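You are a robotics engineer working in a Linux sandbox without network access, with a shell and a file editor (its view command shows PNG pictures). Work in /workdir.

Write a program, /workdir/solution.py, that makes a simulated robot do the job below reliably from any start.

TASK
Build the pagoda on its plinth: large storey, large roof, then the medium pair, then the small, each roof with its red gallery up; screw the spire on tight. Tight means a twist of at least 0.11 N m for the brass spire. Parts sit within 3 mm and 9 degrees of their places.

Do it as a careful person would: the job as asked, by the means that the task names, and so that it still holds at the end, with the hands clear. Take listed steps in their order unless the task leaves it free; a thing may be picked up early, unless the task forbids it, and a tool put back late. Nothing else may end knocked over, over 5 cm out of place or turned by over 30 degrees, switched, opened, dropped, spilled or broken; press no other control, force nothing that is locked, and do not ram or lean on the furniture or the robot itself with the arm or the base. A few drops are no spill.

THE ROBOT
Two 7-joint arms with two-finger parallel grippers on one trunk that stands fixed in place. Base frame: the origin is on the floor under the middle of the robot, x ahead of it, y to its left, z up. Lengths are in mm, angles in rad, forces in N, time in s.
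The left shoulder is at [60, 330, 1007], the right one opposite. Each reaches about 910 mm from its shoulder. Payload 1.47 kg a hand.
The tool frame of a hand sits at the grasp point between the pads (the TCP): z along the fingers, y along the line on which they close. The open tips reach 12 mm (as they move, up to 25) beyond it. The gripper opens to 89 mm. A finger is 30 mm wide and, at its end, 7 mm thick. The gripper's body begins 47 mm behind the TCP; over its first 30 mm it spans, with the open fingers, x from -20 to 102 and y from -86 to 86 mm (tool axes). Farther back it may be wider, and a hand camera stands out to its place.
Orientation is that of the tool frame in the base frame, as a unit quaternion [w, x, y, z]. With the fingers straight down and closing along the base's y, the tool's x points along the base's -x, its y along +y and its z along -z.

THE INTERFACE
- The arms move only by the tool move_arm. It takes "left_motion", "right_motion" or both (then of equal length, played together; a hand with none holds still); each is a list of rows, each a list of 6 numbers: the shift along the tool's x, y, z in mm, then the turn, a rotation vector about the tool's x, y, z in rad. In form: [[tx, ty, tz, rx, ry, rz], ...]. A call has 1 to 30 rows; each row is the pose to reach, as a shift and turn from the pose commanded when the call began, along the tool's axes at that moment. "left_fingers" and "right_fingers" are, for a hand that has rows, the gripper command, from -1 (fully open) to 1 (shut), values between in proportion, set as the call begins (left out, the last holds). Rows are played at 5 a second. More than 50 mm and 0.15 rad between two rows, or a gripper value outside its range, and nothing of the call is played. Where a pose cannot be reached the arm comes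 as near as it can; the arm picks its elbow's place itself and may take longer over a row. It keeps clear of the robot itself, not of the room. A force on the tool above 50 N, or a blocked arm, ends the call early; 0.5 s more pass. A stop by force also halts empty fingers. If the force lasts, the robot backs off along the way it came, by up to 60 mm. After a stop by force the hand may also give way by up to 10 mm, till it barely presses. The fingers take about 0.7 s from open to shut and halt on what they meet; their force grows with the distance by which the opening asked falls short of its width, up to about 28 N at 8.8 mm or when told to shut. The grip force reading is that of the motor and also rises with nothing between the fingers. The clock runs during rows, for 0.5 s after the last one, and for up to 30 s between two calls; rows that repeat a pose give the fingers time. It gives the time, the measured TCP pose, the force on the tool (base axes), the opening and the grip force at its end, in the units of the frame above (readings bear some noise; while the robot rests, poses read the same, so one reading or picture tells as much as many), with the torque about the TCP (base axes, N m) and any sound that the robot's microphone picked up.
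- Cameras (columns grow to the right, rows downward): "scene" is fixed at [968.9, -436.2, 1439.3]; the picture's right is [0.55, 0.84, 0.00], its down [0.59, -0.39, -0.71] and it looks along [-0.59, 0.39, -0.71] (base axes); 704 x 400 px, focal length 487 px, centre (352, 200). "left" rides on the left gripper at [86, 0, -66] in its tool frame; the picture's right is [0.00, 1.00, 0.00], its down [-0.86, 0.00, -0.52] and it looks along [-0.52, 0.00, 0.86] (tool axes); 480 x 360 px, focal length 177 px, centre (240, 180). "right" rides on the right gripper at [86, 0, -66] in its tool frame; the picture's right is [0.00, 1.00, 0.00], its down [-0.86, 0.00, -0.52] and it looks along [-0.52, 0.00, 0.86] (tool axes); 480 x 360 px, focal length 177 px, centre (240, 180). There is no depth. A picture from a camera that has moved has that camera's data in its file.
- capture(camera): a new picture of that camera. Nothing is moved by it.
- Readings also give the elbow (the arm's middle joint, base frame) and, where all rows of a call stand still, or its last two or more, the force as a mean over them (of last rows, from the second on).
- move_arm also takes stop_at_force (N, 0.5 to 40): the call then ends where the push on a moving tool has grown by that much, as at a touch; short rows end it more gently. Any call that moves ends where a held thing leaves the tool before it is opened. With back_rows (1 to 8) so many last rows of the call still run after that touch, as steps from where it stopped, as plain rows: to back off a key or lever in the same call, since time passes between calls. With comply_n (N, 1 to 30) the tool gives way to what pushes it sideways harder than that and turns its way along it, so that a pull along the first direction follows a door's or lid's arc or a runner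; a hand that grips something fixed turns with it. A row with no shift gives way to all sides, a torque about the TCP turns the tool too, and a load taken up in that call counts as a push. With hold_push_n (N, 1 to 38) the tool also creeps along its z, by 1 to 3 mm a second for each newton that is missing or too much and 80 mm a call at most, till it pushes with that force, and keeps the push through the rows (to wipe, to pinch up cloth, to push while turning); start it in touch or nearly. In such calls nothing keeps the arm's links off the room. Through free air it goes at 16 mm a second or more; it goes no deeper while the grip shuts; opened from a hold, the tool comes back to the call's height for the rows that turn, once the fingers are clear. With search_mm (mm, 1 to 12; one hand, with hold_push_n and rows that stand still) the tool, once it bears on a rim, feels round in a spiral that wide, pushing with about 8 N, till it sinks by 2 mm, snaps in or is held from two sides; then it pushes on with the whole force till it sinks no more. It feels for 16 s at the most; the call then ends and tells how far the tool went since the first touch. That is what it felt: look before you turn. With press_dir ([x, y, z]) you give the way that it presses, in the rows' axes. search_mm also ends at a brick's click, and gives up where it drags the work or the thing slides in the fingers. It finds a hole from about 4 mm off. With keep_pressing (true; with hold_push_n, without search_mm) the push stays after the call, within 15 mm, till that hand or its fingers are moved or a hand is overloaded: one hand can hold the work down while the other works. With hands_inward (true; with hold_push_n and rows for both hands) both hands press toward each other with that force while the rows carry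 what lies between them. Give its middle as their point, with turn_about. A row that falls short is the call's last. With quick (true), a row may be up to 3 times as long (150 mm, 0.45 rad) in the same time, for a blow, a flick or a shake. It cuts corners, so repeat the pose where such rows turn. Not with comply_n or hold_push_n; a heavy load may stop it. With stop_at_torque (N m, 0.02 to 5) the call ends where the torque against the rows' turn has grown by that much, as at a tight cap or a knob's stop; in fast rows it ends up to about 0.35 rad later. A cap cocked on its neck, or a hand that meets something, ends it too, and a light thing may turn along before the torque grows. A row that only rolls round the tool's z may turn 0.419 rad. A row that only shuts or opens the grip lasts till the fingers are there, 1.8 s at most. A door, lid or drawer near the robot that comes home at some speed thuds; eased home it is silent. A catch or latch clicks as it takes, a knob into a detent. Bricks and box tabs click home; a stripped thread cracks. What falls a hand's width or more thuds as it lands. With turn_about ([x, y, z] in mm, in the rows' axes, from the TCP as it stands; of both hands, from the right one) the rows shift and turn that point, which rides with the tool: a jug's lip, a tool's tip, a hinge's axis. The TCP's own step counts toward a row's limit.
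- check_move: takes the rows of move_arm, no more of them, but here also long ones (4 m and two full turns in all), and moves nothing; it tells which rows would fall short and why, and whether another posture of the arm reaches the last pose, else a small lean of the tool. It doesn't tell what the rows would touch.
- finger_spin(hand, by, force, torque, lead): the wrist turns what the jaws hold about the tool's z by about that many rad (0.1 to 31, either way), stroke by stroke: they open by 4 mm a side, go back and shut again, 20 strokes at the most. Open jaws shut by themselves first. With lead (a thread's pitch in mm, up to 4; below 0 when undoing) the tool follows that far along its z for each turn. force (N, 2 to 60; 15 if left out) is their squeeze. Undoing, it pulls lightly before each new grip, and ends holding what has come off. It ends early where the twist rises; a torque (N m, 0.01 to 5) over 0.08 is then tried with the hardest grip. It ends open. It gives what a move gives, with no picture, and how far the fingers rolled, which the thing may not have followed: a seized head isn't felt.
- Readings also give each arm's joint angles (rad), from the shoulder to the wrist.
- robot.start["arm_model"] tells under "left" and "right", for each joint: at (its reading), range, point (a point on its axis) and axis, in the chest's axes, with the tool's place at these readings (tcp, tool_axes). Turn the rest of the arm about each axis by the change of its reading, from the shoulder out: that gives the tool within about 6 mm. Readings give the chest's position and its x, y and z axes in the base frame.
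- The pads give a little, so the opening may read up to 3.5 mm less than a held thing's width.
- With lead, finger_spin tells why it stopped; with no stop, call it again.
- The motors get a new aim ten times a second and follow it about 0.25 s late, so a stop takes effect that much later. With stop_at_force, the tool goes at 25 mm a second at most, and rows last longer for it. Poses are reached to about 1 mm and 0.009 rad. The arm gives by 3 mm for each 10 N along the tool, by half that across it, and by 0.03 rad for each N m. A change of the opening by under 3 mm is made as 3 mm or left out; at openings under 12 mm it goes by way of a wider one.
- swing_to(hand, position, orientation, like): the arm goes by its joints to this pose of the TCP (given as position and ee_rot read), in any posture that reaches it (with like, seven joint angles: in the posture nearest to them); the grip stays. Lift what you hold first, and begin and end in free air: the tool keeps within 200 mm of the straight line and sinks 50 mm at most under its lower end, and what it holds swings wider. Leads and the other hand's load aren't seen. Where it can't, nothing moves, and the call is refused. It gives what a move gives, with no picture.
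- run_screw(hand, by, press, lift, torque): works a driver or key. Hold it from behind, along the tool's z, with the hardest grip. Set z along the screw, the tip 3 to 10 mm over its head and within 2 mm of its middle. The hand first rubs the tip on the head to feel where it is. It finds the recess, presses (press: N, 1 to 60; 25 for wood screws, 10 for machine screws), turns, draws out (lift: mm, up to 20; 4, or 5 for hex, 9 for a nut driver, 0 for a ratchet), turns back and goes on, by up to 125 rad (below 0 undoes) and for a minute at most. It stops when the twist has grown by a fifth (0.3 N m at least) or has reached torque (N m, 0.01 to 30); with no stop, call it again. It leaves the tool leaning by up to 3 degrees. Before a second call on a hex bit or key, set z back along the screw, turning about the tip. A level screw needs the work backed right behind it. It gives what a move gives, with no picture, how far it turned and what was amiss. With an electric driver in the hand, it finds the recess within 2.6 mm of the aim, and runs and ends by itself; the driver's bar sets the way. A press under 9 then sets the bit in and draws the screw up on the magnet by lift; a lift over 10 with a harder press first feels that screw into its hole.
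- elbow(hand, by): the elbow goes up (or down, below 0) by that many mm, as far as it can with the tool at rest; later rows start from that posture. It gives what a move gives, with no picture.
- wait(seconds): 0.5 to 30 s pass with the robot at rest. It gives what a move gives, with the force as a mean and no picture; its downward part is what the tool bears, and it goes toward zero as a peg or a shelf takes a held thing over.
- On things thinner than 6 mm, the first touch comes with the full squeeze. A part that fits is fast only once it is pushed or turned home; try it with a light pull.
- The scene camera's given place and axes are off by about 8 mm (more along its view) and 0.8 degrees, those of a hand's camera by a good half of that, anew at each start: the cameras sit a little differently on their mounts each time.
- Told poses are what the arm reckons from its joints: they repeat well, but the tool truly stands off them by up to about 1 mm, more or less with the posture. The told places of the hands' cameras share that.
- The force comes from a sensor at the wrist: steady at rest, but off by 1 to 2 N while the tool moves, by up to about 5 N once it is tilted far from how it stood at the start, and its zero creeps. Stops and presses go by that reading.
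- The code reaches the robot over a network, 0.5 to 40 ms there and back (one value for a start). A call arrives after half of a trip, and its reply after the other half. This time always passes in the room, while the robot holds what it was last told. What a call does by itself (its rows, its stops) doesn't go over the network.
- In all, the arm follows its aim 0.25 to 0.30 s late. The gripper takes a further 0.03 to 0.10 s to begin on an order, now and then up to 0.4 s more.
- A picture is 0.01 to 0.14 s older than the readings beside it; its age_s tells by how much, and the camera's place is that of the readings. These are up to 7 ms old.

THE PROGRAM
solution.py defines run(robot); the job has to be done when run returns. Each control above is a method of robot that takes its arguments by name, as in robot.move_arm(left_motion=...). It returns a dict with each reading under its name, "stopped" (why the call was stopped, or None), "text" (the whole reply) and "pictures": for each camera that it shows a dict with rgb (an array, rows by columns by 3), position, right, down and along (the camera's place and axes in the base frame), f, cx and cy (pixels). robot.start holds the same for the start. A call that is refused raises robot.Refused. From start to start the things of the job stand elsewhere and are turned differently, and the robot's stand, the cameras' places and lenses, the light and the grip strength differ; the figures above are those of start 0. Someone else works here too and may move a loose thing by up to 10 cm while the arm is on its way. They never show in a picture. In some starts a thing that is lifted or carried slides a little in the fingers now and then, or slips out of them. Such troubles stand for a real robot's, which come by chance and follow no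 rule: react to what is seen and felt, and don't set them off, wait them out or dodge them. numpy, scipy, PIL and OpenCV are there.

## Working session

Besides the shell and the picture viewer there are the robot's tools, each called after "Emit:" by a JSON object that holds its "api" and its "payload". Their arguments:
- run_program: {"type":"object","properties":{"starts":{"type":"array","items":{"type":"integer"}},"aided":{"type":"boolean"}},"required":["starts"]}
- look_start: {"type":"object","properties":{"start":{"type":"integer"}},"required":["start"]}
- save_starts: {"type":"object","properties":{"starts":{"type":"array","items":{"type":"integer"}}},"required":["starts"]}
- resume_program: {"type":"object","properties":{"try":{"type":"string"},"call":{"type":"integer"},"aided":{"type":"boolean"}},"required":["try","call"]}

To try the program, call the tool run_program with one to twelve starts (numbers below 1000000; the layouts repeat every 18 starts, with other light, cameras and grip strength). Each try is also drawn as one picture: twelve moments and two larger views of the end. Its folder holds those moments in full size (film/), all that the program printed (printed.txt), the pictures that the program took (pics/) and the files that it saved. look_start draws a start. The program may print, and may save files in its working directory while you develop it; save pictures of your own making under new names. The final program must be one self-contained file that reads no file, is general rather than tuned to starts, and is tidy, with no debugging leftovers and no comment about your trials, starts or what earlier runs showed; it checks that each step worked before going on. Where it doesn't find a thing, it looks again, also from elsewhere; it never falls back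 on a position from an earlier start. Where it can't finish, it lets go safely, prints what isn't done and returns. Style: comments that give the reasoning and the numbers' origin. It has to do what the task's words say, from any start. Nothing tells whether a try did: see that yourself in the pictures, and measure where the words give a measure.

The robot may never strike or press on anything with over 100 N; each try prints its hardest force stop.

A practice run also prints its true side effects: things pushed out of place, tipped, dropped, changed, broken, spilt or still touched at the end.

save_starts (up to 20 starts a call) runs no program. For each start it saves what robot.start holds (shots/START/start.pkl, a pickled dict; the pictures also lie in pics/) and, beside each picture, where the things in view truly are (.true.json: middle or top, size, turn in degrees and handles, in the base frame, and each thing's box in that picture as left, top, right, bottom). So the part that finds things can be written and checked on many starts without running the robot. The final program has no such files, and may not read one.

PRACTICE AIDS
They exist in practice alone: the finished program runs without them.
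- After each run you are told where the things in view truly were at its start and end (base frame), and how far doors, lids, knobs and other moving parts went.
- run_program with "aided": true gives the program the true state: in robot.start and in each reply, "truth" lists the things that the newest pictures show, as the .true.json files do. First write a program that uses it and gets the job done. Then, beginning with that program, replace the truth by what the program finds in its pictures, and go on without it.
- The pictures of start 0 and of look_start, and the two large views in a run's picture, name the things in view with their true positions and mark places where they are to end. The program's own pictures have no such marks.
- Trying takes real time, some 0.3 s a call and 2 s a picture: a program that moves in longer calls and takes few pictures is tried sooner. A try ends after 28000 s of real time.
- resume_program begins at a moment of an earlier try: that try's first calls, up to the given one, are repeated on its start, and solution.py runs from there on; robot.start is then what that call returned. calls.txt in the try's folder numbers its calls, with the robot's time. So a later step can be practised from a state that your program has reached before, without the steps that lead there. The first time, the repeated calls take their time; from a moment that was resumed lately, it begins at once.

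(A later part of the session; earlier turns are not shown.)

View /workdir/pics/z.png

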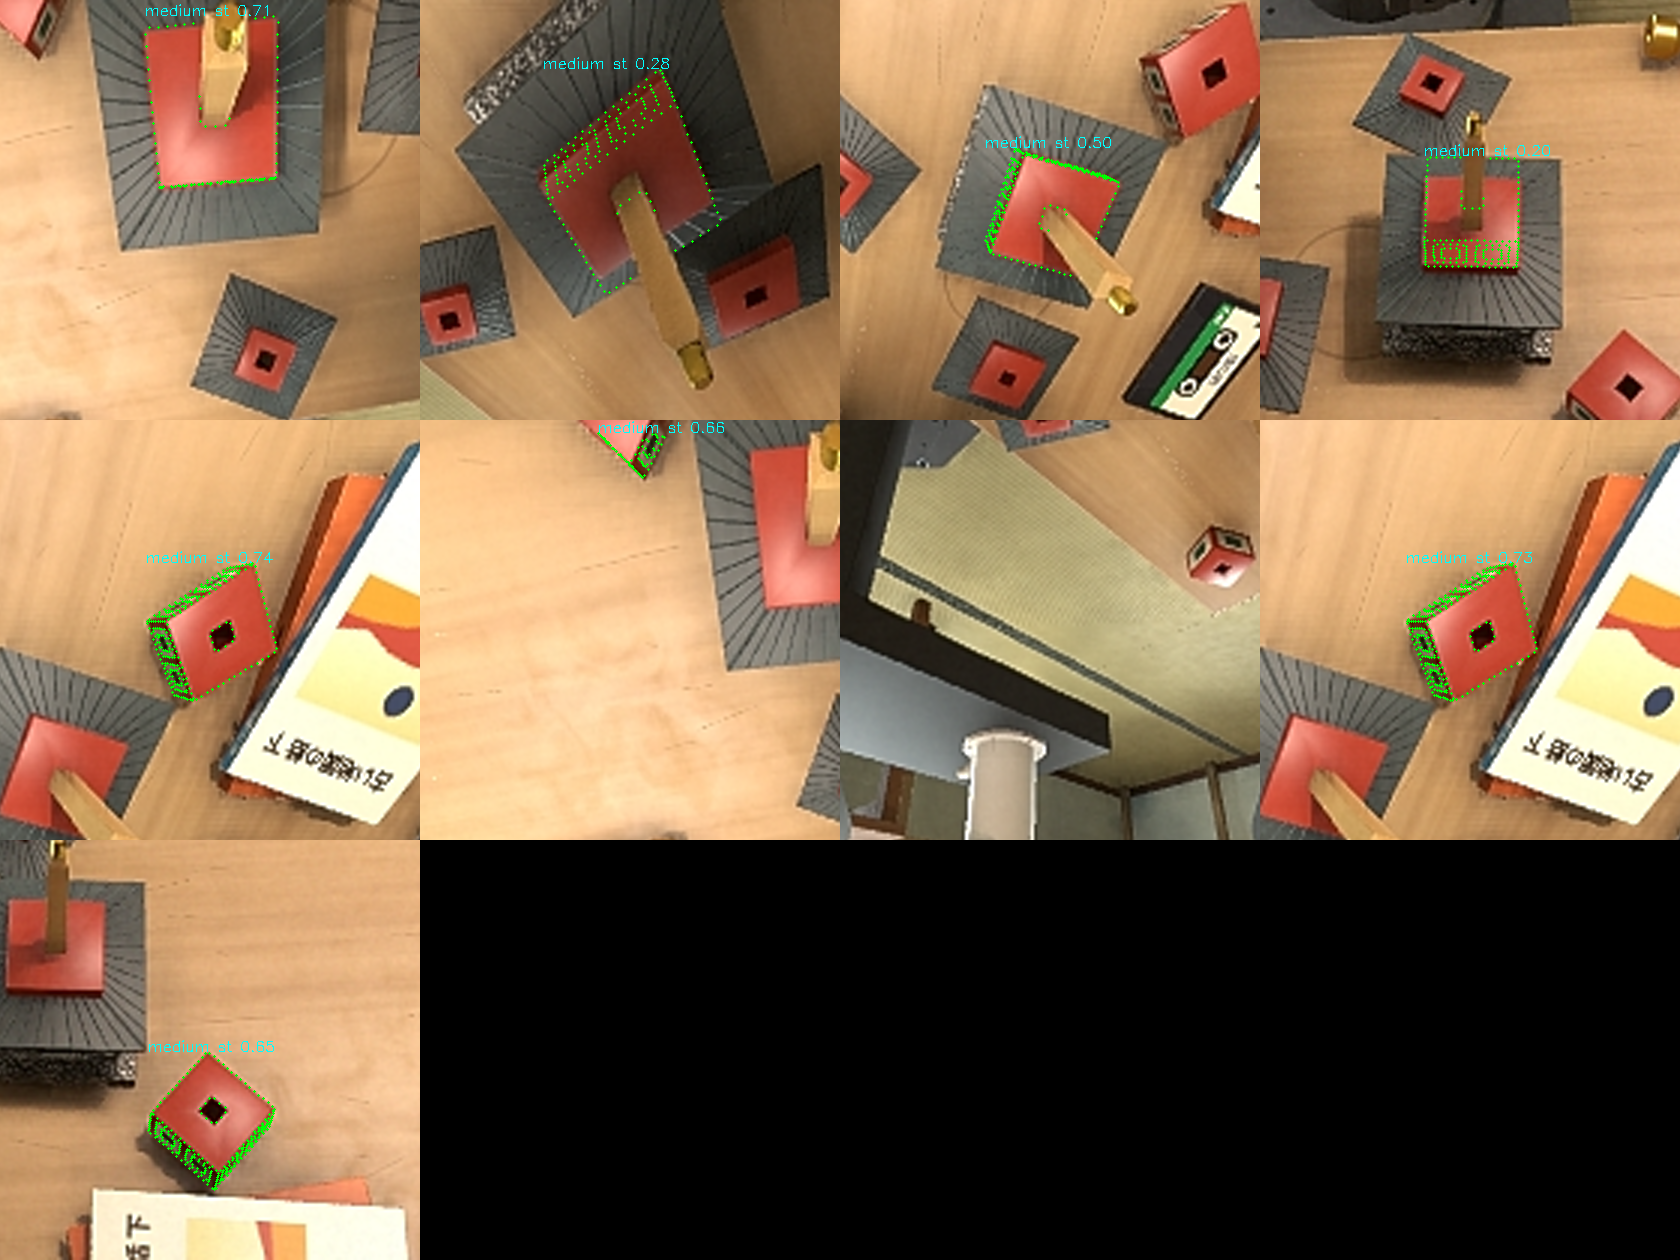

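```bash
cd /workdir && ls && wc -l src/*.py && cat build.sh
```

```text
__pycache__
build.sh
dev
pics
runs
shots
solution.py
src
start0
survey.py
   74 src/a_base.py
  165 src/b_arm.py
  233 src/c1_shapes.py
  389 src/c2_vision.py
  199 src/d_plan.py
  151 src/e_grasps.py
  228 src/f_bench.py
  236 src/g_stack.py
  188 src/h_screw.py
   73 src/i_job.py
   87 src/z_dbg.py
 2023 total
#!/bin/sh
# ./build.sh -> debug build; ./build.sh final -> tidy build
cd /workdir
if [ "$1" = final ]; then cat src/[a-y]*.py | grep -v '#DBG' > solution.py; else cat src/*.py > solution.py; fi
python3 -m py_compile solution.py; wc -l solution.py
```

```bash
cd /workdir && cat src/a_base.py src/b_arm.py src/c1_shapes.py
```

```text
"""Build the pagoda on its plinth and screw the spire on."""
import collections
import contextlib
import itertools
import math

import cv2
import numpy as np
from scipy.linalg import block_diag
from scipy.optimize import linear_sum_assignment
from scipy.spatial.transform import Rotation

TABLE_Z = 760.0
POST_TOP = 185.0
X, Y, Z = np.eye(3)
DEG = math.pi / 180
RANDOM = np.random.default_rng(0)


def frame(position=(0, 0, 0), rotvec=(0, 0, 0)):
    """A pose as a 4 x 4 matrix."""
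    pose = np.eye(4)
    pose[:3, :3] = cv2.Rodrigues(np.asarray(rotvec, float))[0]
    pose[:3, 3] = position
    return pose


def turn(rotvec):
    return frame(rotvec=rotvec)


def shifted(pose, by):
    """The pose, moved along the base axes."""
    return frame(by) @ pose


def apply(pose, points):
    return np.asarray(points, float) @ pose[:3, :3].T + pose[:3, 3]


def between(a, b):
    """Shift and rotation vector that lead from pose a to pose b, in a's axes."""
    step = np.linalg.inv(a) @ b
    return np.r_[step[:3, 3], Rotation.from_matrix(step[:3, :3]).as_rotvec()]


def norm(v):
    return np.linalg.norm(v, axis=-1)


def tool(heading, tilt):
    """Fingers down, then tilted to point along the heading; the camera trails."""
    return turn(heading * Z) @ turn((math.pi - tilt) * Y)


def tip_reach(opening):
    """How far the finger tips reach beyond the TCP: they swing on 55 mm links."""
    return math.sqrt(55 ** 2 - (opening / 2 - 8.7) ** 2) - 29.9


class Trouble(Exception):
    """A step did not work out."""


class NoWay(Trouble):
    """The planner has found no route."""


class Lost(Trouble):
    """A thing is not where it should be."""

    def __init__(self, thing):
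        super().__init__(f"the {thing.name} is not where it should be")


FULL_OPENING = 88.7


class Arm:
    """One arm: its readings, its kinematics and its moves."""

    def __init__(self, robot, side, readings):
        self.robot, self.side, self.readings = robot, side, readings
        model = robot.start["arm_model"][side]
        self.zero, self.limits, self.points, self.axes = (
            np.array(model[key], float) for key in ("at", "range", "point", "axis"))
        self.axes /= norm(self.axes)[:, None]
        self.tcp = frame(model["tcp"], Rotation.from_matrix(
            np.transpose(model["tool_axes"])).as_rotvec())
        self.chest = frame(robot.start["chest position"])
        self.shoulder = apply(self.chest, self.points[0])
        self.way_out = []  # poses that lead from the work back into free air

    def read(self, name):
        return np.array(self.readings[f"{self.side}_{name}"], float)

    @property
    def pose(self):
        rotation = Rotation.from_quat(np.roll(self.read("ee_rot"), -1))
        return frame(self.read("position"), rotation.as_rotvec())

    @property
    def joints(self):
        return self.read("joint angles")

    @property
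    def opening(self):
        return float(self.read("width"))

    @property
    def load(self):
        """The force along the tool's axes, and the twist against a roll about its z."""
        axes = self.pose[:3, :3]
        return np.r_[self.read("contact_force") @ axes, -self.read("torque") @ axes[:, 2]]

    def call(self, control, **arguments):
        """Use one of the robot's controls; returns why it stopped early, or None."""
        try:
            reply = getattr(self.robot, control)(**arguments)
        except self.robot.Refused as refusal:
            raise Trouble(f"the robot refused a move ({refusal})") from refusal
        self.readings.update(reply)
        return reply["stopped"]

    def forward(self, joints):
        """Tool poses, joint places and joint axes for many postures at once."""
        pose = np.tile(self.chest, (len(joints), 1, 1))
        places, axes = [], []
        for point, axis, angle in zip(self.points, self.axes, (joints - self.zero).T):
            places.append(pose[:, :3, :3] @ point + pose[:, :3, 3])
            axes.append(pose[:, :3, :3] @ axis)
            step = np.tile(np.eye(4), (len(joints), 1, 1))
            step[:, :3, :3] = Rotation.from_rotvec(angle[:, None] * axis).as_matrix()
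            step[:, :3, 3] = point - step[:, :3, :3] @ point
            pose = pose @ step
        return pose @ self.tcp, np.stack(places, 1), np.stack(axes, 1)

    def step_toward(self, joints, goals):
        """The least joint motion toward the goals, which is how the arm plays rows."""
        pose, places, axes = self.forward(joints)
        twist = goals[:, :3, :3] @ pose[:, :3, :3].transpose(0, 2, 1)
        error = np.c_[(goals - pose)[:, :3, 3] / 1000,
                      Rotation.from_matrix(twist).as_rotvec()]
        lever = (pose[:, None, :3, 3] - places) / 1000
        columns = np.concatenate([np.cross(axes, lever), axes], 2)
        gram = columns.transpose(0, 2, 1) @ columns + 1e-4 * np.eye(6)
        change = (columns @ np.linalg.solve(gram, error[..., None]))[..., 0]
        change /= np.maximum(1, np.abs(change).max(1, keepdims=True) / 0.5)
        return joints + change, norm(error)

    def postures(self, goals):
        """For each goal one elbow-up posture, from a random lean of the upper arm."""
        count = len(goals)
        sign = self.axes[0, 2]
        away = goals[:, :3, 3] - 200 * goals[:, :3, 2] - self.shoulder
        bearing = np.arctan2(away[:, 1], away[:, 0])
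        joints = np.tile([0, 0, 0, 1.7, 0, 1.0, 0], (count, 1))
        joints[:, 1] = RANDOM.uniform(-1.0, 1.0, count)
        joints[:, 2] = RANDOM.uniform(-1.8, 1.8, count)
        joints[:, 0] = sign * bearing - joints[:, 2]
        pose, _, axes = self.forward(joints)
        joints[:, 6] = np.arctan2(
            (np.cross(pose[:, :3, 1], goals[:, :3, 1]) * axes[:, 6]).sum(1),
            (pose[:, :3, 1] * goals[:, :3, 1]).sum(1))
        for _ in range(14):
            joints, _ = self.step_toward(joints, goals)
        return (joints + math.pi) % (2 * math.pi) - math.pi

    def move(self, *goals, step=35.0, rest=0, opening=None, **options):
        """Go straight from goal to goal, step mm a row; returns why it stopped early."""
        poses, last = [], self.pose
        for goal in goals:
            way = between(last, goal)
            rows = max(1, math.ceil(max(norm(way[:3]) / step, norm(way[3:]) / 0.12)))
            poses += [last @ frame(way[:3] * k / rows, way[3:] * k / rows)
                      for k in range(1, rows + 1)]
            last = goal
        poses += [last] * rest
        if opening is not None:
            options[self.side + "_fingers"] = float(np.clip(1 - 2 * opening / FULL_OPENING, -1, 1))
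        for first in range(0, len(poses), 24):
            options[self.side + "_motion"] = [
                between(self.pose, pose).tolist() for pose in poses[first:first + 24]]
            stopped = self.call("move_arm", **options)
            if stopped:
                return stopped
        return None

    def go(self, *goals, **options):
        """A move that nothing should stop."""
        stopped = self.move(*goals, **options)
        if stopped:
            raise Trouble(f"a move was {stopped}")
        short = between(self.pose, goals[-1])
        if norm(short[:3]) > 6 or norm(short[3:]) > 0.06:  # six times the arm's usual error
            raise Trouble("a pose is out of reach")

    def withdraw(self):
        if self.way_out:
            self.move(*self.way_out, step=15, rest=1)
        self.way_out = []

    def roll(self, angle, step, shift=(0, 0, 0), **options):
        """Turn about the tool's z, step rad a row, shifting along the tool's axes on the way."""
        count = max(1, math.ceil(abs(angle) / step))
        rows = np.linspace(0, [*shift, 0, 0, angle], count + 1)[1:].tolist()
        return self.call("move_arm", **{self.side + "_motion": rows}, **options)

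    def set_fingers(self, opening):
        self.move(self.pose, opening=opening, rest=1)

    def swing(self, joints):
        pose = self.forward(joints[None])[0][0]
        quaternion = np.roll(Rotation.from_matrix(pose[:3, :3]).as_quat(), 1)
        return self.call("swing_to", hand=self.side, position=pose[:3, 3].tolist(),
                         orientation=quaternion.tolist(), like=joints.tolist())

    def spheres(self, joints, opening):
        """Centres and radii of balls that cover fingers, hand and arm, in this order."""
        pose, places, axes = self.forward(joints)
        pad, tip = opening / 2, tip_reach(opening)
        hand = [(x, side * (pad + 4), tip - back, 5 + back / 8)
                for x in (-10, 0, 10) for side in (-1, 1) for back in (5, 20)]
        for side in (-1, 1):
            hand += [(0, side * (pad + 12), tip - 42, 17),
                     (0, side * (50 + pad / 2), -35 - pad * 0.7, 15), (0, side * 24, -76, 35)]
        hand += [(-44, 0, -99, 27), (93, 0, -78, 19)]
        hand += [(0, 0, z, 50) for z in (-120, -165, -210, -255)]
        hand = np.array(hand, float)
        centres = hand[:, :3] @ pose[:, :3, :3].transpose(0, 2, 1) + pose[:, None, :3, 3]
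        elbow, wrist = places[:, 3], places[:, 5]
        back = axes[:, 4] * np.sign(((elbow - wrist) * axes[:, 4]).sum(1, keepdims=True))
        outward = axes[:, 5] * np.sign(self.shoulder[1])
        links = [(0, 0, 48), (0, 62, 44), (50, 62, 44), (100, 50, 44), (150, 20, 48),
                 (200, 0, 50), (250, 0, 52), (300, 0, 55)]
        arm = [wrist + along * back + aside * outward for along, aside, _ in links] + [elbow]
        radii = np.r_[hand[:, 3], [radius for *_, radius in links], 85]
        return np.concatenate([centres, np.stack(arm, 1)], 1), radii

# ---- The things. Sizes in mm, measured in close pictures and between the fingers.

RED, TILE, STONE, BRASS, WINDOW, WOOD = range(6)
HOLE = 10.3  # the post is 10 square
BEVEL = 0.4  # rounded edges make a block look this much narrower


def spaced(length, pitch, least=1):
    """Shares from 0 to 1 that divide a length evenly, ends left out."""
    count = max(least, round(length / pitch))
    return (np.arange(count)[:, None] + 0.5) / count


class Shape:
    """What a thing looks like: painted spots, points on its edges, and solids that hide."""

    def __init__(self):
        self.solids = []  # planes of convex bodies: normal, offset
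        self.spots = np.zeros((0, 7))  # place, normal times area, paint
        self.edges = np.zeros((0, 13))  # place, tangent, both faces' normals, outline only

    def edge(self, a, b, normal, other, outline=False):
        length = norm(b - a)
        rest = np.r_[(b - a) / length, normal, other, outline]
        places = a + spaced(length, 3) * (b - a)
        self.edges = np.r_[self.edges, np.c_[places, np.tile(rest, (len(places), 1))]]

    def face(self, corners, normal, paint, pitch):
        a, b, c, d = corners
        for up in spaced(norm(c + d - a - b) / 2, pitch):
            left, right = a + up * (d - a), b + up * (c - b)
            places = left + spaced(norm(right - left), pitch) * (right - left)
            rest = np.r_[normal * pitch * norm(right - left) / len(places), paint]
            self.spots = np.r_[self.spots, np.c_[places, np.tile(rest, (len(places), 1))]]

    def outline(self, corners, normal, paint=None):
        """A figure drawn on a face, and the paint inside it."""
        for a, b in zip(corners, np.roll(corners, -1, 0)):
            self.edge(a, b, normal, normal)
        places = self.spots[:, :3]
        inside = ((places > corners.min(0) - 0.1) & (places < corners.max(0) + 0.1)).all(1)
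        if paint is not None:
            self.spots[inside, 6] = paint

    def block(self, low, high, paint, sides=4, rims=(0, 1)):
        """An upright frustum between two (width, height); with many sides it is round."""
        rings = polygon(*low, sides), polygon(*high, sides)
        normals = np.cross(np.roll(rings[0], -1, 0) - rings[0], rings[1] - rings[0])
        normals /= norm(normals)[:, None]
        self.solids.append(np.r_[np.c_[normals, (normals * rings[0]).sum(1)],
                                 [[0, 0, -1, -low[1]], [0, 0, 1, high[1]]]])
        pitch = 3 + low[0] / 20
        for k, normal in enumerate(normals):
            (a, b), (d, c) = (ring[[k, (k + 1) % sides]] for ring in rings)
            self.edge(a, d, normal, normals[k - 1], sides > 4)
            if 0 in rims:
                self.edge(a, b, normal, -Z)
            if 1 in rims:
                self.edge(d, c, normal, Z)
            if paint != WOOD:
                self.face((a, b, c, d), normal, paint, pitch)
                self.face((a, b, a * Z, a * Z), -Z, paint, pitch)
                self.face((d, c, d * Z, d * Z), Z, paint, pitch)

    def add(self, other, height):
        """Put another shape on top, and forget what is then buried."""
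        self.solids += [np.c_[planes[:, :3], planes[:, 3] + height * planes[:, 2]]
                        for planes in other.solids]
        self.spots = np.r_[self.spots, other.spots + height * np.eye(7)[2]]
        self.edges = np.r_[self.edges, other.edges + height * np.eye(13)[2]]
        outside = self.spots[:, :3] + 0.5 * self.spots[:, 3:6] / norm(self.spots[:, 3:6])[:, None]
        self.spots = self.spots[~hidden(outside, outside, self.solids)]
        self.edges = self.edges[~hidden(self.edges[:, :3], self.edges[:, :3], self.solids)]
        return self


def polygon(width, height, sides):
    angles = (np.arange(sides) - 0.5) * 2 * math.pi / sides
    radius = width / 2 / math.cos(math.pi / sides)
    return np.c_[radius * np.cos(angles), radius * np.sin(angles), np.full(sides, height)]


def box(low, high):
    return np.c_[np.r_[np.eye(3), -np.eye(3)], np.r_[high, np.negative(low)]]


def hidden(points, eye, solids, grow=-0.2):
    """Which points have a solid between them and the eye?"""
    result = np.zeros(len(points), bool)
    for planes in solids:
        height = points @ planes[:, :3].T - planes[:, 3] - grow
        slope = (eye - points) @ planes[:, :3].T + 1e-9
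        crossing = -height / slope
        enter = np.where(slope < 0, crossing, 0).max(1, initial=0)
        result |= enter < np.where(slope > 0, crossing, 1).min(1, initial=1)
    return result


def storey_shape(width, height, windows, window, pane):
    """A red block; on each side windows at these places, with frame and pane of these sizes."""
    shape = Shape()
    shape.block((width - BEVEL, BEVEL), (width - BEVEL, height), RED)
    shape.outline(polygon(HOLE, height, 4), Z)
    shape.outline(polygon(HOLE, 0, 4), -Z)
    for side in (turn(k * 90 * DEG * Z) for k in range(4)):
        for middle, size in itertools.product(windows, (window, pane)):
            corners = polygon(1, 0, 4)[:, [2, 0, 1]] * (0, *size)
            corners += ((width - BEVEL) / 2, middle, height / 2)
            shape.outline(apply(side, corners), side[:3, 0], WINDOW)
    return shape


def roof_shape(width, gallery):
    shape = Shape()
    shape.block((width, 0), (width, 3), TILE)
    shape.block((width, 3), (gallery - 2, 12.2), TILE, rims=())
    shape.block((gallery - BEVEL, 12.2), (gallery - BEVEL / 2, 23), RED)
    shape.outline(polygon(HOLE, 23, 4), Z)
    shape.outline(polygon(HOLE, 0, 4), -Z)
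    return Shape().add(shape, 0)


def plinth_shape():
    shape = Shape()
    shape.block((87.6, 0), (87.6, 12), STONE)
    shape.block((69.3, 12), (69.3, 22), STONE)
    shape.block((10, 22), (10, 162), WOOD, rims=())
    shape.block((10, 162), (6.6, 172), WOOD, rims=(1,))
    shape.block((6, 172), (6, 183), BRASS, 16, rims=())
    shape.block((6, 183), (3.5, POST_TOP), BRASS, 16, rims=(1,))
    return Shape().add(shape, 0)


def spire_shape():
    shape = Shape()
    shape.block((25.2, 0), (25.2, 14), BRASS, 20)
    shape.outline(polygon(6.6, 0, 12), -Z)
    for low, high in (((23, 14), (15, 21)), ((15, 21), (5, 24)), ((14.5, 26), (9, 55)),
                      ((4, 61), (7.5, 65)), ((7.5, 65), (2, 71))):
        shape.block(low, high, BRASS, 12, rims=())
    return Shape().add(shape, 0)


class Estimate:
    """A pose and its uncertainty: shift and turn along the axes that it is given in."""

    def __init__(self, pose, doubt):
        self.set(pose, doubt)

    def set(self, pose, doubt):
        self.pose, self.covariance = pose, np.diag(np.square(doubt))


class Thing(Estimate):
    """A part. Its pose is in the base frame or, while it is held, in the holder's tool frame."""

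    def __init__(self, name, shape, width, height, grip, paint, rests):
        super().__init__(None, np.ones(6))
        self.name, self.kind, self.shape, self.paint = name, name.split()[-1], shape, paint
        self.width, self.height, self.grip = width, height, grip
        self.holder = None
        self.on_post = False
        self.tumbled = False  # it may have fallen, and lie in any way
        # The ways it can lie on the table: tipped about its y, its bulk over the origin.
        self.rests = []
        bulk = np.average(shape.spots[:, :3], 0, norm(shape.spots[:, 3:6]))
        for tipped in (turn(angle * DEG * Y) @ frame(-bulk) for angle in rests):
            lowest = apply(tipped, shape.edges[:, :3])[:, 2].min()
            self.rests.append(shifted(tipped, (TABLE_Z - lowest) * Z))

    def rest_near(self, pose):
        return min(self.rests, key=lambda rest: abs(rest[2, 2] - pose[2, 2]))

    def levelled(self, pose):
        """The pose, put exactly into the nearest of the ways in which the thing rests."""
        rest = self.rest_near(pose)
        twist = pose[:3, :3] @ rest[:3, :3].T
        level = turn(math.atan2(twist[1, 0], twist[0, 0]) * Z) @ rest
        level[:2, 3] = pose[:2, 3]
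        return level

    def settle(self):
        """Level the pose, unless it is clearly propped up: pictures tell 1 mm and 2 degrees."""
        if self.kind == "spire" and self.pose[2, 2] < 0.7:  # it is round: let its y lie level
            self.pose = self.pose @ turn(math.atan2(-self.pose[2, 1], -self.pose[2, 0]) * Z)
        level = self.levelled(self.pose)
        off = between(level, self.pose)
        if norm(off[:3]) < 4 and norm(off[3:]) < 6 * DEG:
            self.pose = level

    def span(self, grasp):
        """How wide it is between the pads of a tool at this pose in its frame."""
        if abs(grasp[2, 1]) > 0.7:
            return self.height
        return self.width if self.overturned else self.grip

    @property
    def overturned(self):
        """Whether it is a storey on its side or a roof on its gallery."""
        up = self.pose[2, 2]
        return {"storey": abs(up) < 0.7, "roof": up < 0}.get(self.kind, False)

    @property
    def middle(self):
        return apply(self.pose, self.height / 2 * Z)

    @property
    def bounds(self):
        return (self.pose @ frame(self.height / 2 * Z),
                np.array([self.width, self.width, self.height]) / 2)


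def make_things():
    """The plinth, the six parts in their order, and the spire."""
    def storey(size, width, height, *windows):
        return Thing(size + " storey", storey_shape(width, height, *windows),
                     width, height, width, RED, (0, 90))

    def roof(size, width, gallery):
        leaning = 180 - math.atan2(21, (width - gallery) / 2) / DEG
        return Thing(size + " roof", roof_shape(width, gallery),
                     width, 23, gallery, RED, (0, 180, leaning))

    return [Thing("plinth", plinth_shape(), 88, 22, 0, STONE, (0,)),
            storey("large", 52, 32, (-15.6, 0, 15.6), (10.5, 21.3), (6.8, 12)),
            roof("large", 92, 48),
            storey("medium", 44, 28, (-9.9, 9.9), (15.5, 18.8), (8.7, 10.5)),
            roof("medium", 80, 40),
            storey("small", 36, 25, (0,), (28.7, 16.4), (14.3, 9.4)),
            roof("small", 68, 28),
            Thing("spire", spire_shape(), 26, 70, 25.3, BRASS, (99, 0))]
```

```bash
cd /workdir && cat src/c2_vision.py
```

```text
# ---- Seeing

FLAT = np.array([1, 1, 0, 0, 0, 1])  # the ways in which a thing on the table can move


def ramp(values, zero, one):
    return np.clip((values - zero) / (one - zero), 0, 1)


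def blur(image, pixels):
    return cv2.GaussianBlur(image, (0, 0), pixels)


def lookup(image, pixels, interpolation=cv2.INTER_LINEAR):
    """The image's values at a 2D array of pixel places; 0 outside it."""
    return cv2.remap(image, pixels.astype(np.float32), None, interpolation)


def edge_directions(rgb):
    """Cosine and sine of each edge's doubled angle: the same for both polarities, 0 in speckle."""
    smooth = blur(rgb, 0.6)
    dx, dy = (cv2.Sobel(smooth, -1, *order, scale=1 / 8) for order in ((1, 0), (0, 1)))
    power = (dx * dx + dy * dy).sum(2)
    grain = (2 + 0.06 * smooth.mean(2)) ** 2
    scale = (power + cv2.dilate(power, None)) / 2 + grain
    return np.dstack([(dx * dx - dy * dy).sum(2) / scale, 2 * (dx * dy).sum(2) / scale])


def nudged(pose, twists):
    """Copies of a pose, each shifted and then turned about its own origin."""
    poses = np.tile(pose, (len(twists), 1, 1))
    poses[:, :3, :3] = Rotation.from_rotvec(twists[:, 3:]).as_matrix() @ pose[:3, :3]
    poses[:, :3, 3] += twists[:, :3]
    return poses


class View:
    """A picture, prepared for matching shapes. mount corrects the camera's told place."""

    def __init__(self, picture, mount, arm=None):
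        self.rgb = picture["rgb"].astype(np.float32)
        self.mount, self.f = mount, picture["f"]
        self.centre = np.array([picture["cx"], picture["cy"]]) - 0.5
        self.told = frame(picture["position"], Rotation.from_matrix(np.transpose(
            [picture["right"], picture["down"], picture["along"]])).as_rotvec())
        self.hand, self.cover = np.eye(4), []
        if arm:
            pad, tip = arm.opening / 2, tip_reach(arm.opening)
            finger = [box((-15, pad, tip - 40), (15, pad + 8, tip)),
                      box((-17, pad + 2, -60), (17, pad + 16, tip - 17)),
                      box((-20, pad + 4, -90), (20, 90, tip - 33))]
            self.hand = arm.pose
            self.cover = [box((-36, -70, -150), (36, 70, -45)), *finger,
                          *(planes * (1, -1, 1, 1) for planes in finger)]
        # Ratios of the channels don't change with the light's strength. Redness: red paint
        # 0.55, table -0.1, brass -0.6. Warmth: grey 0.2, floor 0.45, table 0.7, brass 1.3.
        red, green, blue = np.log(blur(self.rgb, 0.7) + 8).transpose(2, 0, 1)
        redness, warmth = red - 2 * green + blue, red - blue
        painted = ramp(redness, 0.03, 0.3) * ramp(warmth, 0.15, 0.35)
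        grey = ramp(warmth, 0.6, 0.35) * (1 - painted)
        self.wood = (ramp(warmth, 0.3, 0.5) * ramp(warmth, 1.1, 0.9)
                     * ramp(redness, -0.24, -0.17) * (1 - painted) * ramp(green, 3.7, 4.0))
        brass = ramp(warmth - redness, 0.95, 1.35) * ramp(redness, -0.15, -0.3)
        glint = ramp(green, 5.0, 5.3) * cv2.morphologyEx(brass, cv2.MORPH_CLOSE, np.ones((7, 7)))
        self.paints = {RED: painted, TILE: grey * ramp(green, 5.3, 4.9), WINDOW: 1 - painted,
                       STONE: grey * ramp(blur(green, 2), 3.3, 3.8) * ramp(blur(green, 2), 5.45, 5.25),
                       BRASS: np.maximum(brass, glint)}
        self.slopes = edge_directions(self.rgb)

    @property
    def pose(self):
        return self.told @ self.mount.pose

    def seen_from(self, thing):
        """The camera's pose in the frame that the thing's pose is given in."""
        return np.linalg.inv(self.hand) @ self.pose if thing.holder else self.pose

    def pixels(self, points):
        """Where points, given in the camera's axes, show."""
        return self.centre + self.f * points[..., :2] / np.maximum(points[..., 2:], 1)

    def values(self, image, points):
        """An image's values at a 2D array of points in the base frame."""
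        return lookup(image, self.pixels(apply(np.linalg.inv(self.pose), points)))


class Sighting(Estimate):
    """A thing's shape, fitted to one picture."""

    def __init__(self, view, thing, pose, doubt, others=()):
        super().__init__(pose, doubt)
        self.view, self.thing, self.eye = view, thing, view.seen_from(thing)
        self.screens = [(view.hand, view.cover)] + [
            (view.hand @ other.pose if other.holder else other.pose, other.shape.solids)
            for other in others if other is not thing and other.pose is not None]
        self.quality = 0.0
        self.select()

    @property
    def middle(self):
        return apply(self.pose, self.thing.height / 2 * Z)

    def select(self):
        """Keep the spots and edge points that can show at the present pose."""
        view, shape = self.view, self.thing.shape
        to_camera = np.linalg.inv(self.eye) @ self.pose
        eye = np.linalg.inv(to_camera)[:3, 3]

        def unhidden(rows):
            """Those that show, and their share of those that the thing itself doesn't hide."""
            rows = rows[~hidden(rows[:, :3], eye, shape.solids)]
            points = apply(to_camera, rows[:, :3])
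            keep = (np.abs(view.pixels(points) - view.centre) < view.centre - 4).all(1)
            for pose, solids in self.screens:
                local = np.linalg.inv(pose) @ view.pose
                keep &= ~hidden(apply(local, points), local[:3, 3], solids, 0.5)
            return rows[keep], keep.sum() / max(1, len(keep))

        edges, spots = shape.edges, shape.spots
        one, two = (((eye - edges[:, :3]) * edges[:, k:k + 3]).sum(1) > 0 for k in (6, 9))
        self.edges, self.showing = unhidden(edges[np.where(edges[:, 12], one ^ two, one | two)])
        rays = eye - spots[:, :3]
        spots = np.c_[spots, (rays * spots[:, 3:6]).sum(1) / norm(rays) ** 3]
        spots = spots[spots[:, 7] > 0]
        self.spots = unhidden(spots[RANDOM.permutation(len(spots))[:800]])[0][:250]
        return len(self.edges) > 15 and len(self.spots) > 15

    def project(self, poses, edges):
        """Pixels of edge points, and the edges' directions there, for many poses."""
        to_camera = np.linalg.inv(self.eye) @ poses
        axes = to_camera[:, :3, :3].transpose(0, 2, 1)
        points = edges[:, :3] @ axes + to_camera[:, None, :3, 3]
        pixels = self.view.pixels(points)
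        along = self.view.pixels(points + 0.1 * edges[:, 3:6] @ axes) - pixels
        return pixels, along / (norm(along)[..., None] + 1e-9)

    def paint_match(self, poses):
        """The share of the thing's picture that has the right paint, less the rest."""
        to_camera = np.linalg.inv(self.eye) @ poses
        pixels = self.view.pixels(self.spots[:, :3] @ to_camera[:, :3, :3].transpose(0, 2, 1)
                                  + to_camera[:, None, :3, 3])
        total = weights = 0
        for paint in np.unique(self.spots[:, 6]):
            mine = self.spots[:, 6] == paint
            areas = self.spots[mine, 7] / math.sqrt(self.spots[mine, 7].sum())
            total = total + lookup(self.view.paints[int(paint)], pixels[:, mine]) @ areas
            weights += areas.sum()
        return total / weights

    def match(self, poses):
        pixels, along = self.project(poses, self.edges[::1 + len(self.edges) // 250])
        slopes = lookup(self.view.slopes, pixels)
        u, v = along[..., 0], along[..., 1]
        agree = slopes[..., 0] * (v * v - u * u) - slopes[..., 1] * 2 * u * v
        return agree.mean(1) + 1.5 * self.paint_match(poses)

    def evidence(self):
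        """How far the match beats chance, which scores 1, times the size in the picture."""
        (pixels,), _ = self.project(self.pose[None], self.edges)
        return (self.match(self.pose[None])[0] - 1) * norm(pixels.std(0))

    def search(self, spread, rounds=6, count=150, peers=()):
        """Random search that narrows down on the best tenth of each round; returns the score.

        Peers are sightings in other pictures, which the same pose has to suit as well.
        """
        covariance = np.diag(np.square(spread))
        for _ in range(rounds):
            showing = [one for one in (self, *peers) if one.select()]
            if not showing:
                return -1
            twists = RANDOM.multivariate_normal(np.zeros(6), covariance, count)
            twists[0] = 0
            poses = nudged(self.pose, twists)
            scores = sum(one.match(poses) for one in showing)
            best = np.argsort(-scores)[:count // 10]
            away = twists[best] - twists[best[0]]
            covariance = 0.1 * covariance + 0.6 * away.T @ away / len(away)
            for one in (self, *peers):
                one.pose = poses[best[0]]
        return scores.max()

    def trace(self, reach):
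        """Across each edge point, find the nearest clear step in colour, to a part of a pixel."""
        (pixels,), (along,) = self.project(self.pose[None], self.edges)
        across = along[:, ::-1] * (1, -1)
        offsets = np.arange(-reach - 1, reach + 1.1, 0.25)
        line = pixels[:, None] + offsets[:, None] * across[:, None]
        colours = sum(lookup(self.view.rgb, line + k * along[:, None], cv2.INTER_CUBIC)
                      for k in (-1, 0, 1)) / 3
        steps = norm(colours[:, 6:] - colours[:, :-6])
        steps /= 5 + 0.1 * colours.mean((1, 2))[:, None]  # 1 is about the grain
        before, at, after, offsets = steps[:, :-2], steps[:, 1:-1], steps[:, 2:], offsets[4:-4]
        peaks = np.where((at > before) & (at >= after) & (at > 1), np.sqrt(at), 0)
        best = np.arange(len(at)), (peaks * np.exp(-(offsets / reach) ** 2)).argmax(1)
        bend = np.minimum(before[best] - 2 * at[best] + after[best], -1e-6)
        offset = offsets[best[1]] + 0.125 * (before[best] - after[best]) / bend
        found = peaks[best] > 0
        self.points, self.across = self.edges[found, :3], across[found]
        self.pixels = (pixels + offset[:, None] * across)[found]
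        self.weights = ramp(at[best][found], 0.5, 3)
        return np.mean(found * np.exp(-(np.minimum(np.abs(offset), 9) / 0.7) ** 2))

    def misses(self, pose):
        """How far the traced edges lie off, and how that changes with the pose and the mount."""
        view = self.view
        eye = view.seen_from(self.thing)
        arms = self.points @ pose[:3, :3].T
        points = (arms + pose[:3, 3] - eye[:3, 3]) @ eye[:3, :3]
        misses = ((view.pixels(points) - self.pixels) * self.across).sum(1)
        depth = np.maximum(points[:, 2:], 1)
        pull = view.f / depth * np.c_[self.across, -(self.across * points[:, :2] / depth).sum(1)]
        on_thing = pull @ eye[:3, :3].T
        return (misses, np.c_[on_thing, np.cross(arms, on_thing)],
                -np.c_[pull, np.cross(points, pull)])

    def lies_at(self, pose):
        """One picture tells a place to 4 mm across the line of sight, to 14 along it."""
        ray, off = (pose - self.eye)[:3, 3], (self.pose - pose)[:3, 3]
        return norm(np.cross(ray, off)) < 4 * norm(ray) and norm(off) < 14

    def miss(self, pose):
        return np.median(np.abs(self.misses(pose)[0]))

    def refine(self):
        """Settle the pose on the traced edges and judge the fit, from 0 to 1."""
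        covariance = self.covariance
        for reach in (2.5, 1.5):
            if not self.select():
                return self
            self.trace(reach)
            adjust([(self, self)], soft=reach / 3)
            self.covariance = covariance
        self.support, self.colour = self.trace(1.5), self.paint_match(self.pose[None])[0]
        self.quality = self.support * self.colour
        return self


def adjust(pairs, mounts=(), soft=0.5):
    """Robust least squares: move the estimates of (sighting, estimate) pairs, and the mounts.

    Neighbouring edge points err alike, so a sighting counts as 30 points good to 0.3 pixels.
    """
    estimates = list(dict.fromkeys([estimate for _, estimate in pairs] + list(mounts)))
    slots = {estimate: slice(6 * k, 6 * k + 6) for k, estimate in enumerate(estimates)}
    prior = np.linalg.inv(block_diag(*(estimate.covariance for estimate in estimates)))
    moved = np.zeros(len(prior))
    for width in soft * np.array([8, 4, 2, 1, 1, 1] if len(pairs) > 1 else [2, 1, 1]):
        normal, slope = prior.copy(), prior @ moved
        for sighting, estimate in pairs:
            misses, by_pose, by_mount = sighting.misses(estimate.pose)
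            rows = np.zeros((len(misses), len(prior)))
            rows[:, slots[estimate]] = by_pose
            if sighting.view.mount in slots:
                rows[:, slots[sighting.view.mount]] = by_mount
            weights = sighting.weights / (1 + (misses / width) ** 2)
            weights *= 30 / max(30, len(misses)) / 0.3 ** 2
            normal += rows.T * weights @ rows
            slope += rows.T * weights @ misses
        step = -np.linalg.solve(normal, slope)
        moved += step
        for estimate, slot in slots.items():
            estimate.pose = nudged(estimate.pose, step[None, slot])[0]
    covariance = np.linalg.inv(normal)
    for estimate, slot in slots.items():
        estimate.covariance = covariance[slot, slot]


def sight(view, thing, others, spread=None):
    """Fit the thing near the pose where it is believed to be; if that is poor, farther out."""
    doubt = np.sqrt(np.diag(thing.covariance))
    spread = doubt if spread is None else np.array(spread)
    sightings = []
    for scale in (0.5, 1, 1, 2, 2):
        sighting = Sighting(view, thing, thing.pose, np.maximum(doubt, spread), others)
        sighting.search(scale * spread)
        sightings.append(sighting.refine())
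        if len(sightings) > 1 and max(one.quality for one in sightings) > 0.6:
            break
    return max(sightings, key=lambda one: one.quality)


def table_grid(region, height):
    """Points 3 mm apart between the region's two corners, at a height over the table."""
    x, y = np.meshgrid(*(np.arange(low, high, 3.0) for low, high in np.transpose(region)))
    return np.dstack([x, y, np.full_like(x, TABLE_Z + height)])


def align(view, others):
    """Shift a camera's mount till it shows the red faces where the other views do."""
    grid = table_grid([(150, -500), (850, 550)], 25)
    own, *rest = (blur(one.values(one.paints[RED], grid), 2) for one in (view, *others))
    overlap = cv2.matchTemplate(sum(rest), own[20:-20, 20:-20], cv2.TM_CCORR)
    shift = 3.0 * (np.array(cv2.minMaxLoc(overlap)[3]) - 20)
    view.mount.pose = shifted(view.mount.pose, np.r_[shift, 0] @ view.told[:3, :3])


def find_corner(views):
    """The table's front right corner: two long edges begin there in all views, and so does wood."""
    def mean(image, x, y):
        """The mean over so many cells ahead of each cell or, below 0, behind it."""
        return cv2.blur(image, (abs(x), abs(y)), anchor=(max(0, -x - 1), max(0, -y - 1)),
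                        borderType=cv2.BORDER_CONSTANT)

    grid, onsets = table_grid([(150, -600), (900, 400)], 0), []
    for view in views:
        inside = cv2.erode(view.values(np.ones_like(view.wood), grid), np.ones((7, 7)))
        along_y = edge_directions(view.values(view.rgb, grid))[..., 0] * inside
        front = cv2.dilate(cv2.blur(along_y, (1, 9)), np.ones((1, 5)))  # views differ by 2 cells
        side = cv2.dilate(cv2.blur(-along_y, (9, 1)), np.ones((5, 1)))
        wood = view.values(view.wood + view.paints[RED], grid)
        onsets.append([mean(front, 1, 100) - mean(front, 1, -100),
                       mean(side, 80, 1) - mean(side, -80, 1),
                       2 * mean(wood, 30, 30) - mean(wood, -30, 30) - mean(wood, 30, -30)])
    score = blur(np.cbrt(np.sum(onsets, 0).clip(0).prod(0)), 1.5)
    find_corner.score = score  #DBG
    return grid.reshape(-1, 3)[score.argmax(), :2]


def blobs(view, paint, height, region):
    """Middles of the patches of a paint that lie within a region of the table."""
    grid = table_grid(region, height)
    plan = view.values(view.paints[paint], grid)
    size = {RED: 3, BRASS: 3}.get(paint, 8)
    patch = blur(plan, size) - 0.7 * blur(plan, 2 * size)
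    peaks = (patch == cv2.dilate(patch, np.ones((2 * size + 5,) * 2))) & (patch > 0.08)
    return grid[peaks][np.argsort(-patch[peaks])][:14] * (1, 1, 0)


def candidates(view, thing, region, screens):
    """Fit the thing to every patch that it may be."""
    found = []
    for rest in thing.rests[:None if thing.tumbled else 1]:
        paint = TILE if thing.paint == RED and rest[2, 2] < -0.5 else thing.paint
        square = thing.paint != BRASS and abs(rest[2, 2]) > 0.99
        height = max(22, thing.height - 10) if paint == RED else 12
        for place in blobs(view, paint, height, region):
            best, score = None, 0.9
            for yaw in np.arange(0, 90 if square else 360, 45) * DEG:
                sighting = Sighting(view, thing, frame(place, yaw * Z) @ rest,
                                    (5, 5, 1, 0.01, 0.01, 0.2), screens)
                value = sighting.search(FLAT * (7, 7, 0, 0, 0, 0.25), 2, 100)
                if value > score:
                    best, score = sighting, value
            if best:
                best.search(FLAT * (3, 3, 0, 0, 0, 0.12), 3, 100)
                found.append(best.refine())
    return [sighting for sighting in found if sighting.showing > 0.6 and sighting.quality > 0.2]


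def assign(fits, things, least):
    """Give each thing its best fit, if its fits' squared qualities add up to the least.

    Fits at the same place add up over the views, and each place goes to one thing only.
    """
    places, votes, best = [], {}, {}
    for fit in fits:
        middle = fit.middle[:2]
        if not places or norm(places - middle).min() > 35:  # no two middles lie that close
            places.append(middle)
        key = things.index(fit.thing), norm(places - middle).argmin()
        seen = votes.setdefault(key, {})
        seen[fit.view] = max(seen.get(fit.view, 0), fit.quality)
        best[key] = max(best.get(key, fit), fit,  # a hand's camera is nearer
                        key=lambda one: one.quality + 0.3 * bool(one.view.cover))
    table = np.zeros((len(things), len(places)))
    for key, seen in votes.items():
        table[key] = sum(quality ** 2 for quality in seen.values())
    assign.table = table  #DBG
    return {things[key[0]]: best[key] for key in zip(*linear_sum_assignment(-table))
            if table[key] > least}


def locate(views, fits, others):
    """The pose that suits all views, for a thing that may have landed on something else.

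    Each fit takes it to lie on the table, so it may truly be up to 30 mm up the line of sight.
    """
    spread, results = (6, 6, 6, 0.15, 0.15, 0.15), []
    for fit, rise in itertools.product(fits, (4, 22)):
        ray = fit.eye[:3, 3] - fit.middle
        pose = shifted(fit.pose, ray * rise / ray[2])
        first, *rest = (Sighting(view, fit.thing, pose, spread, others) for view in views)
        first.search(spread, 4, peers=rest)
        first.search(np.divide(spread, 3), 4, peers=rest)
        results.append((sum(one.evidence() for one in (first, *rest) if one.select()), first.pose))
    locate.results = results  #DBG
    return max(results, key=lambda result: result[0])[1]
```

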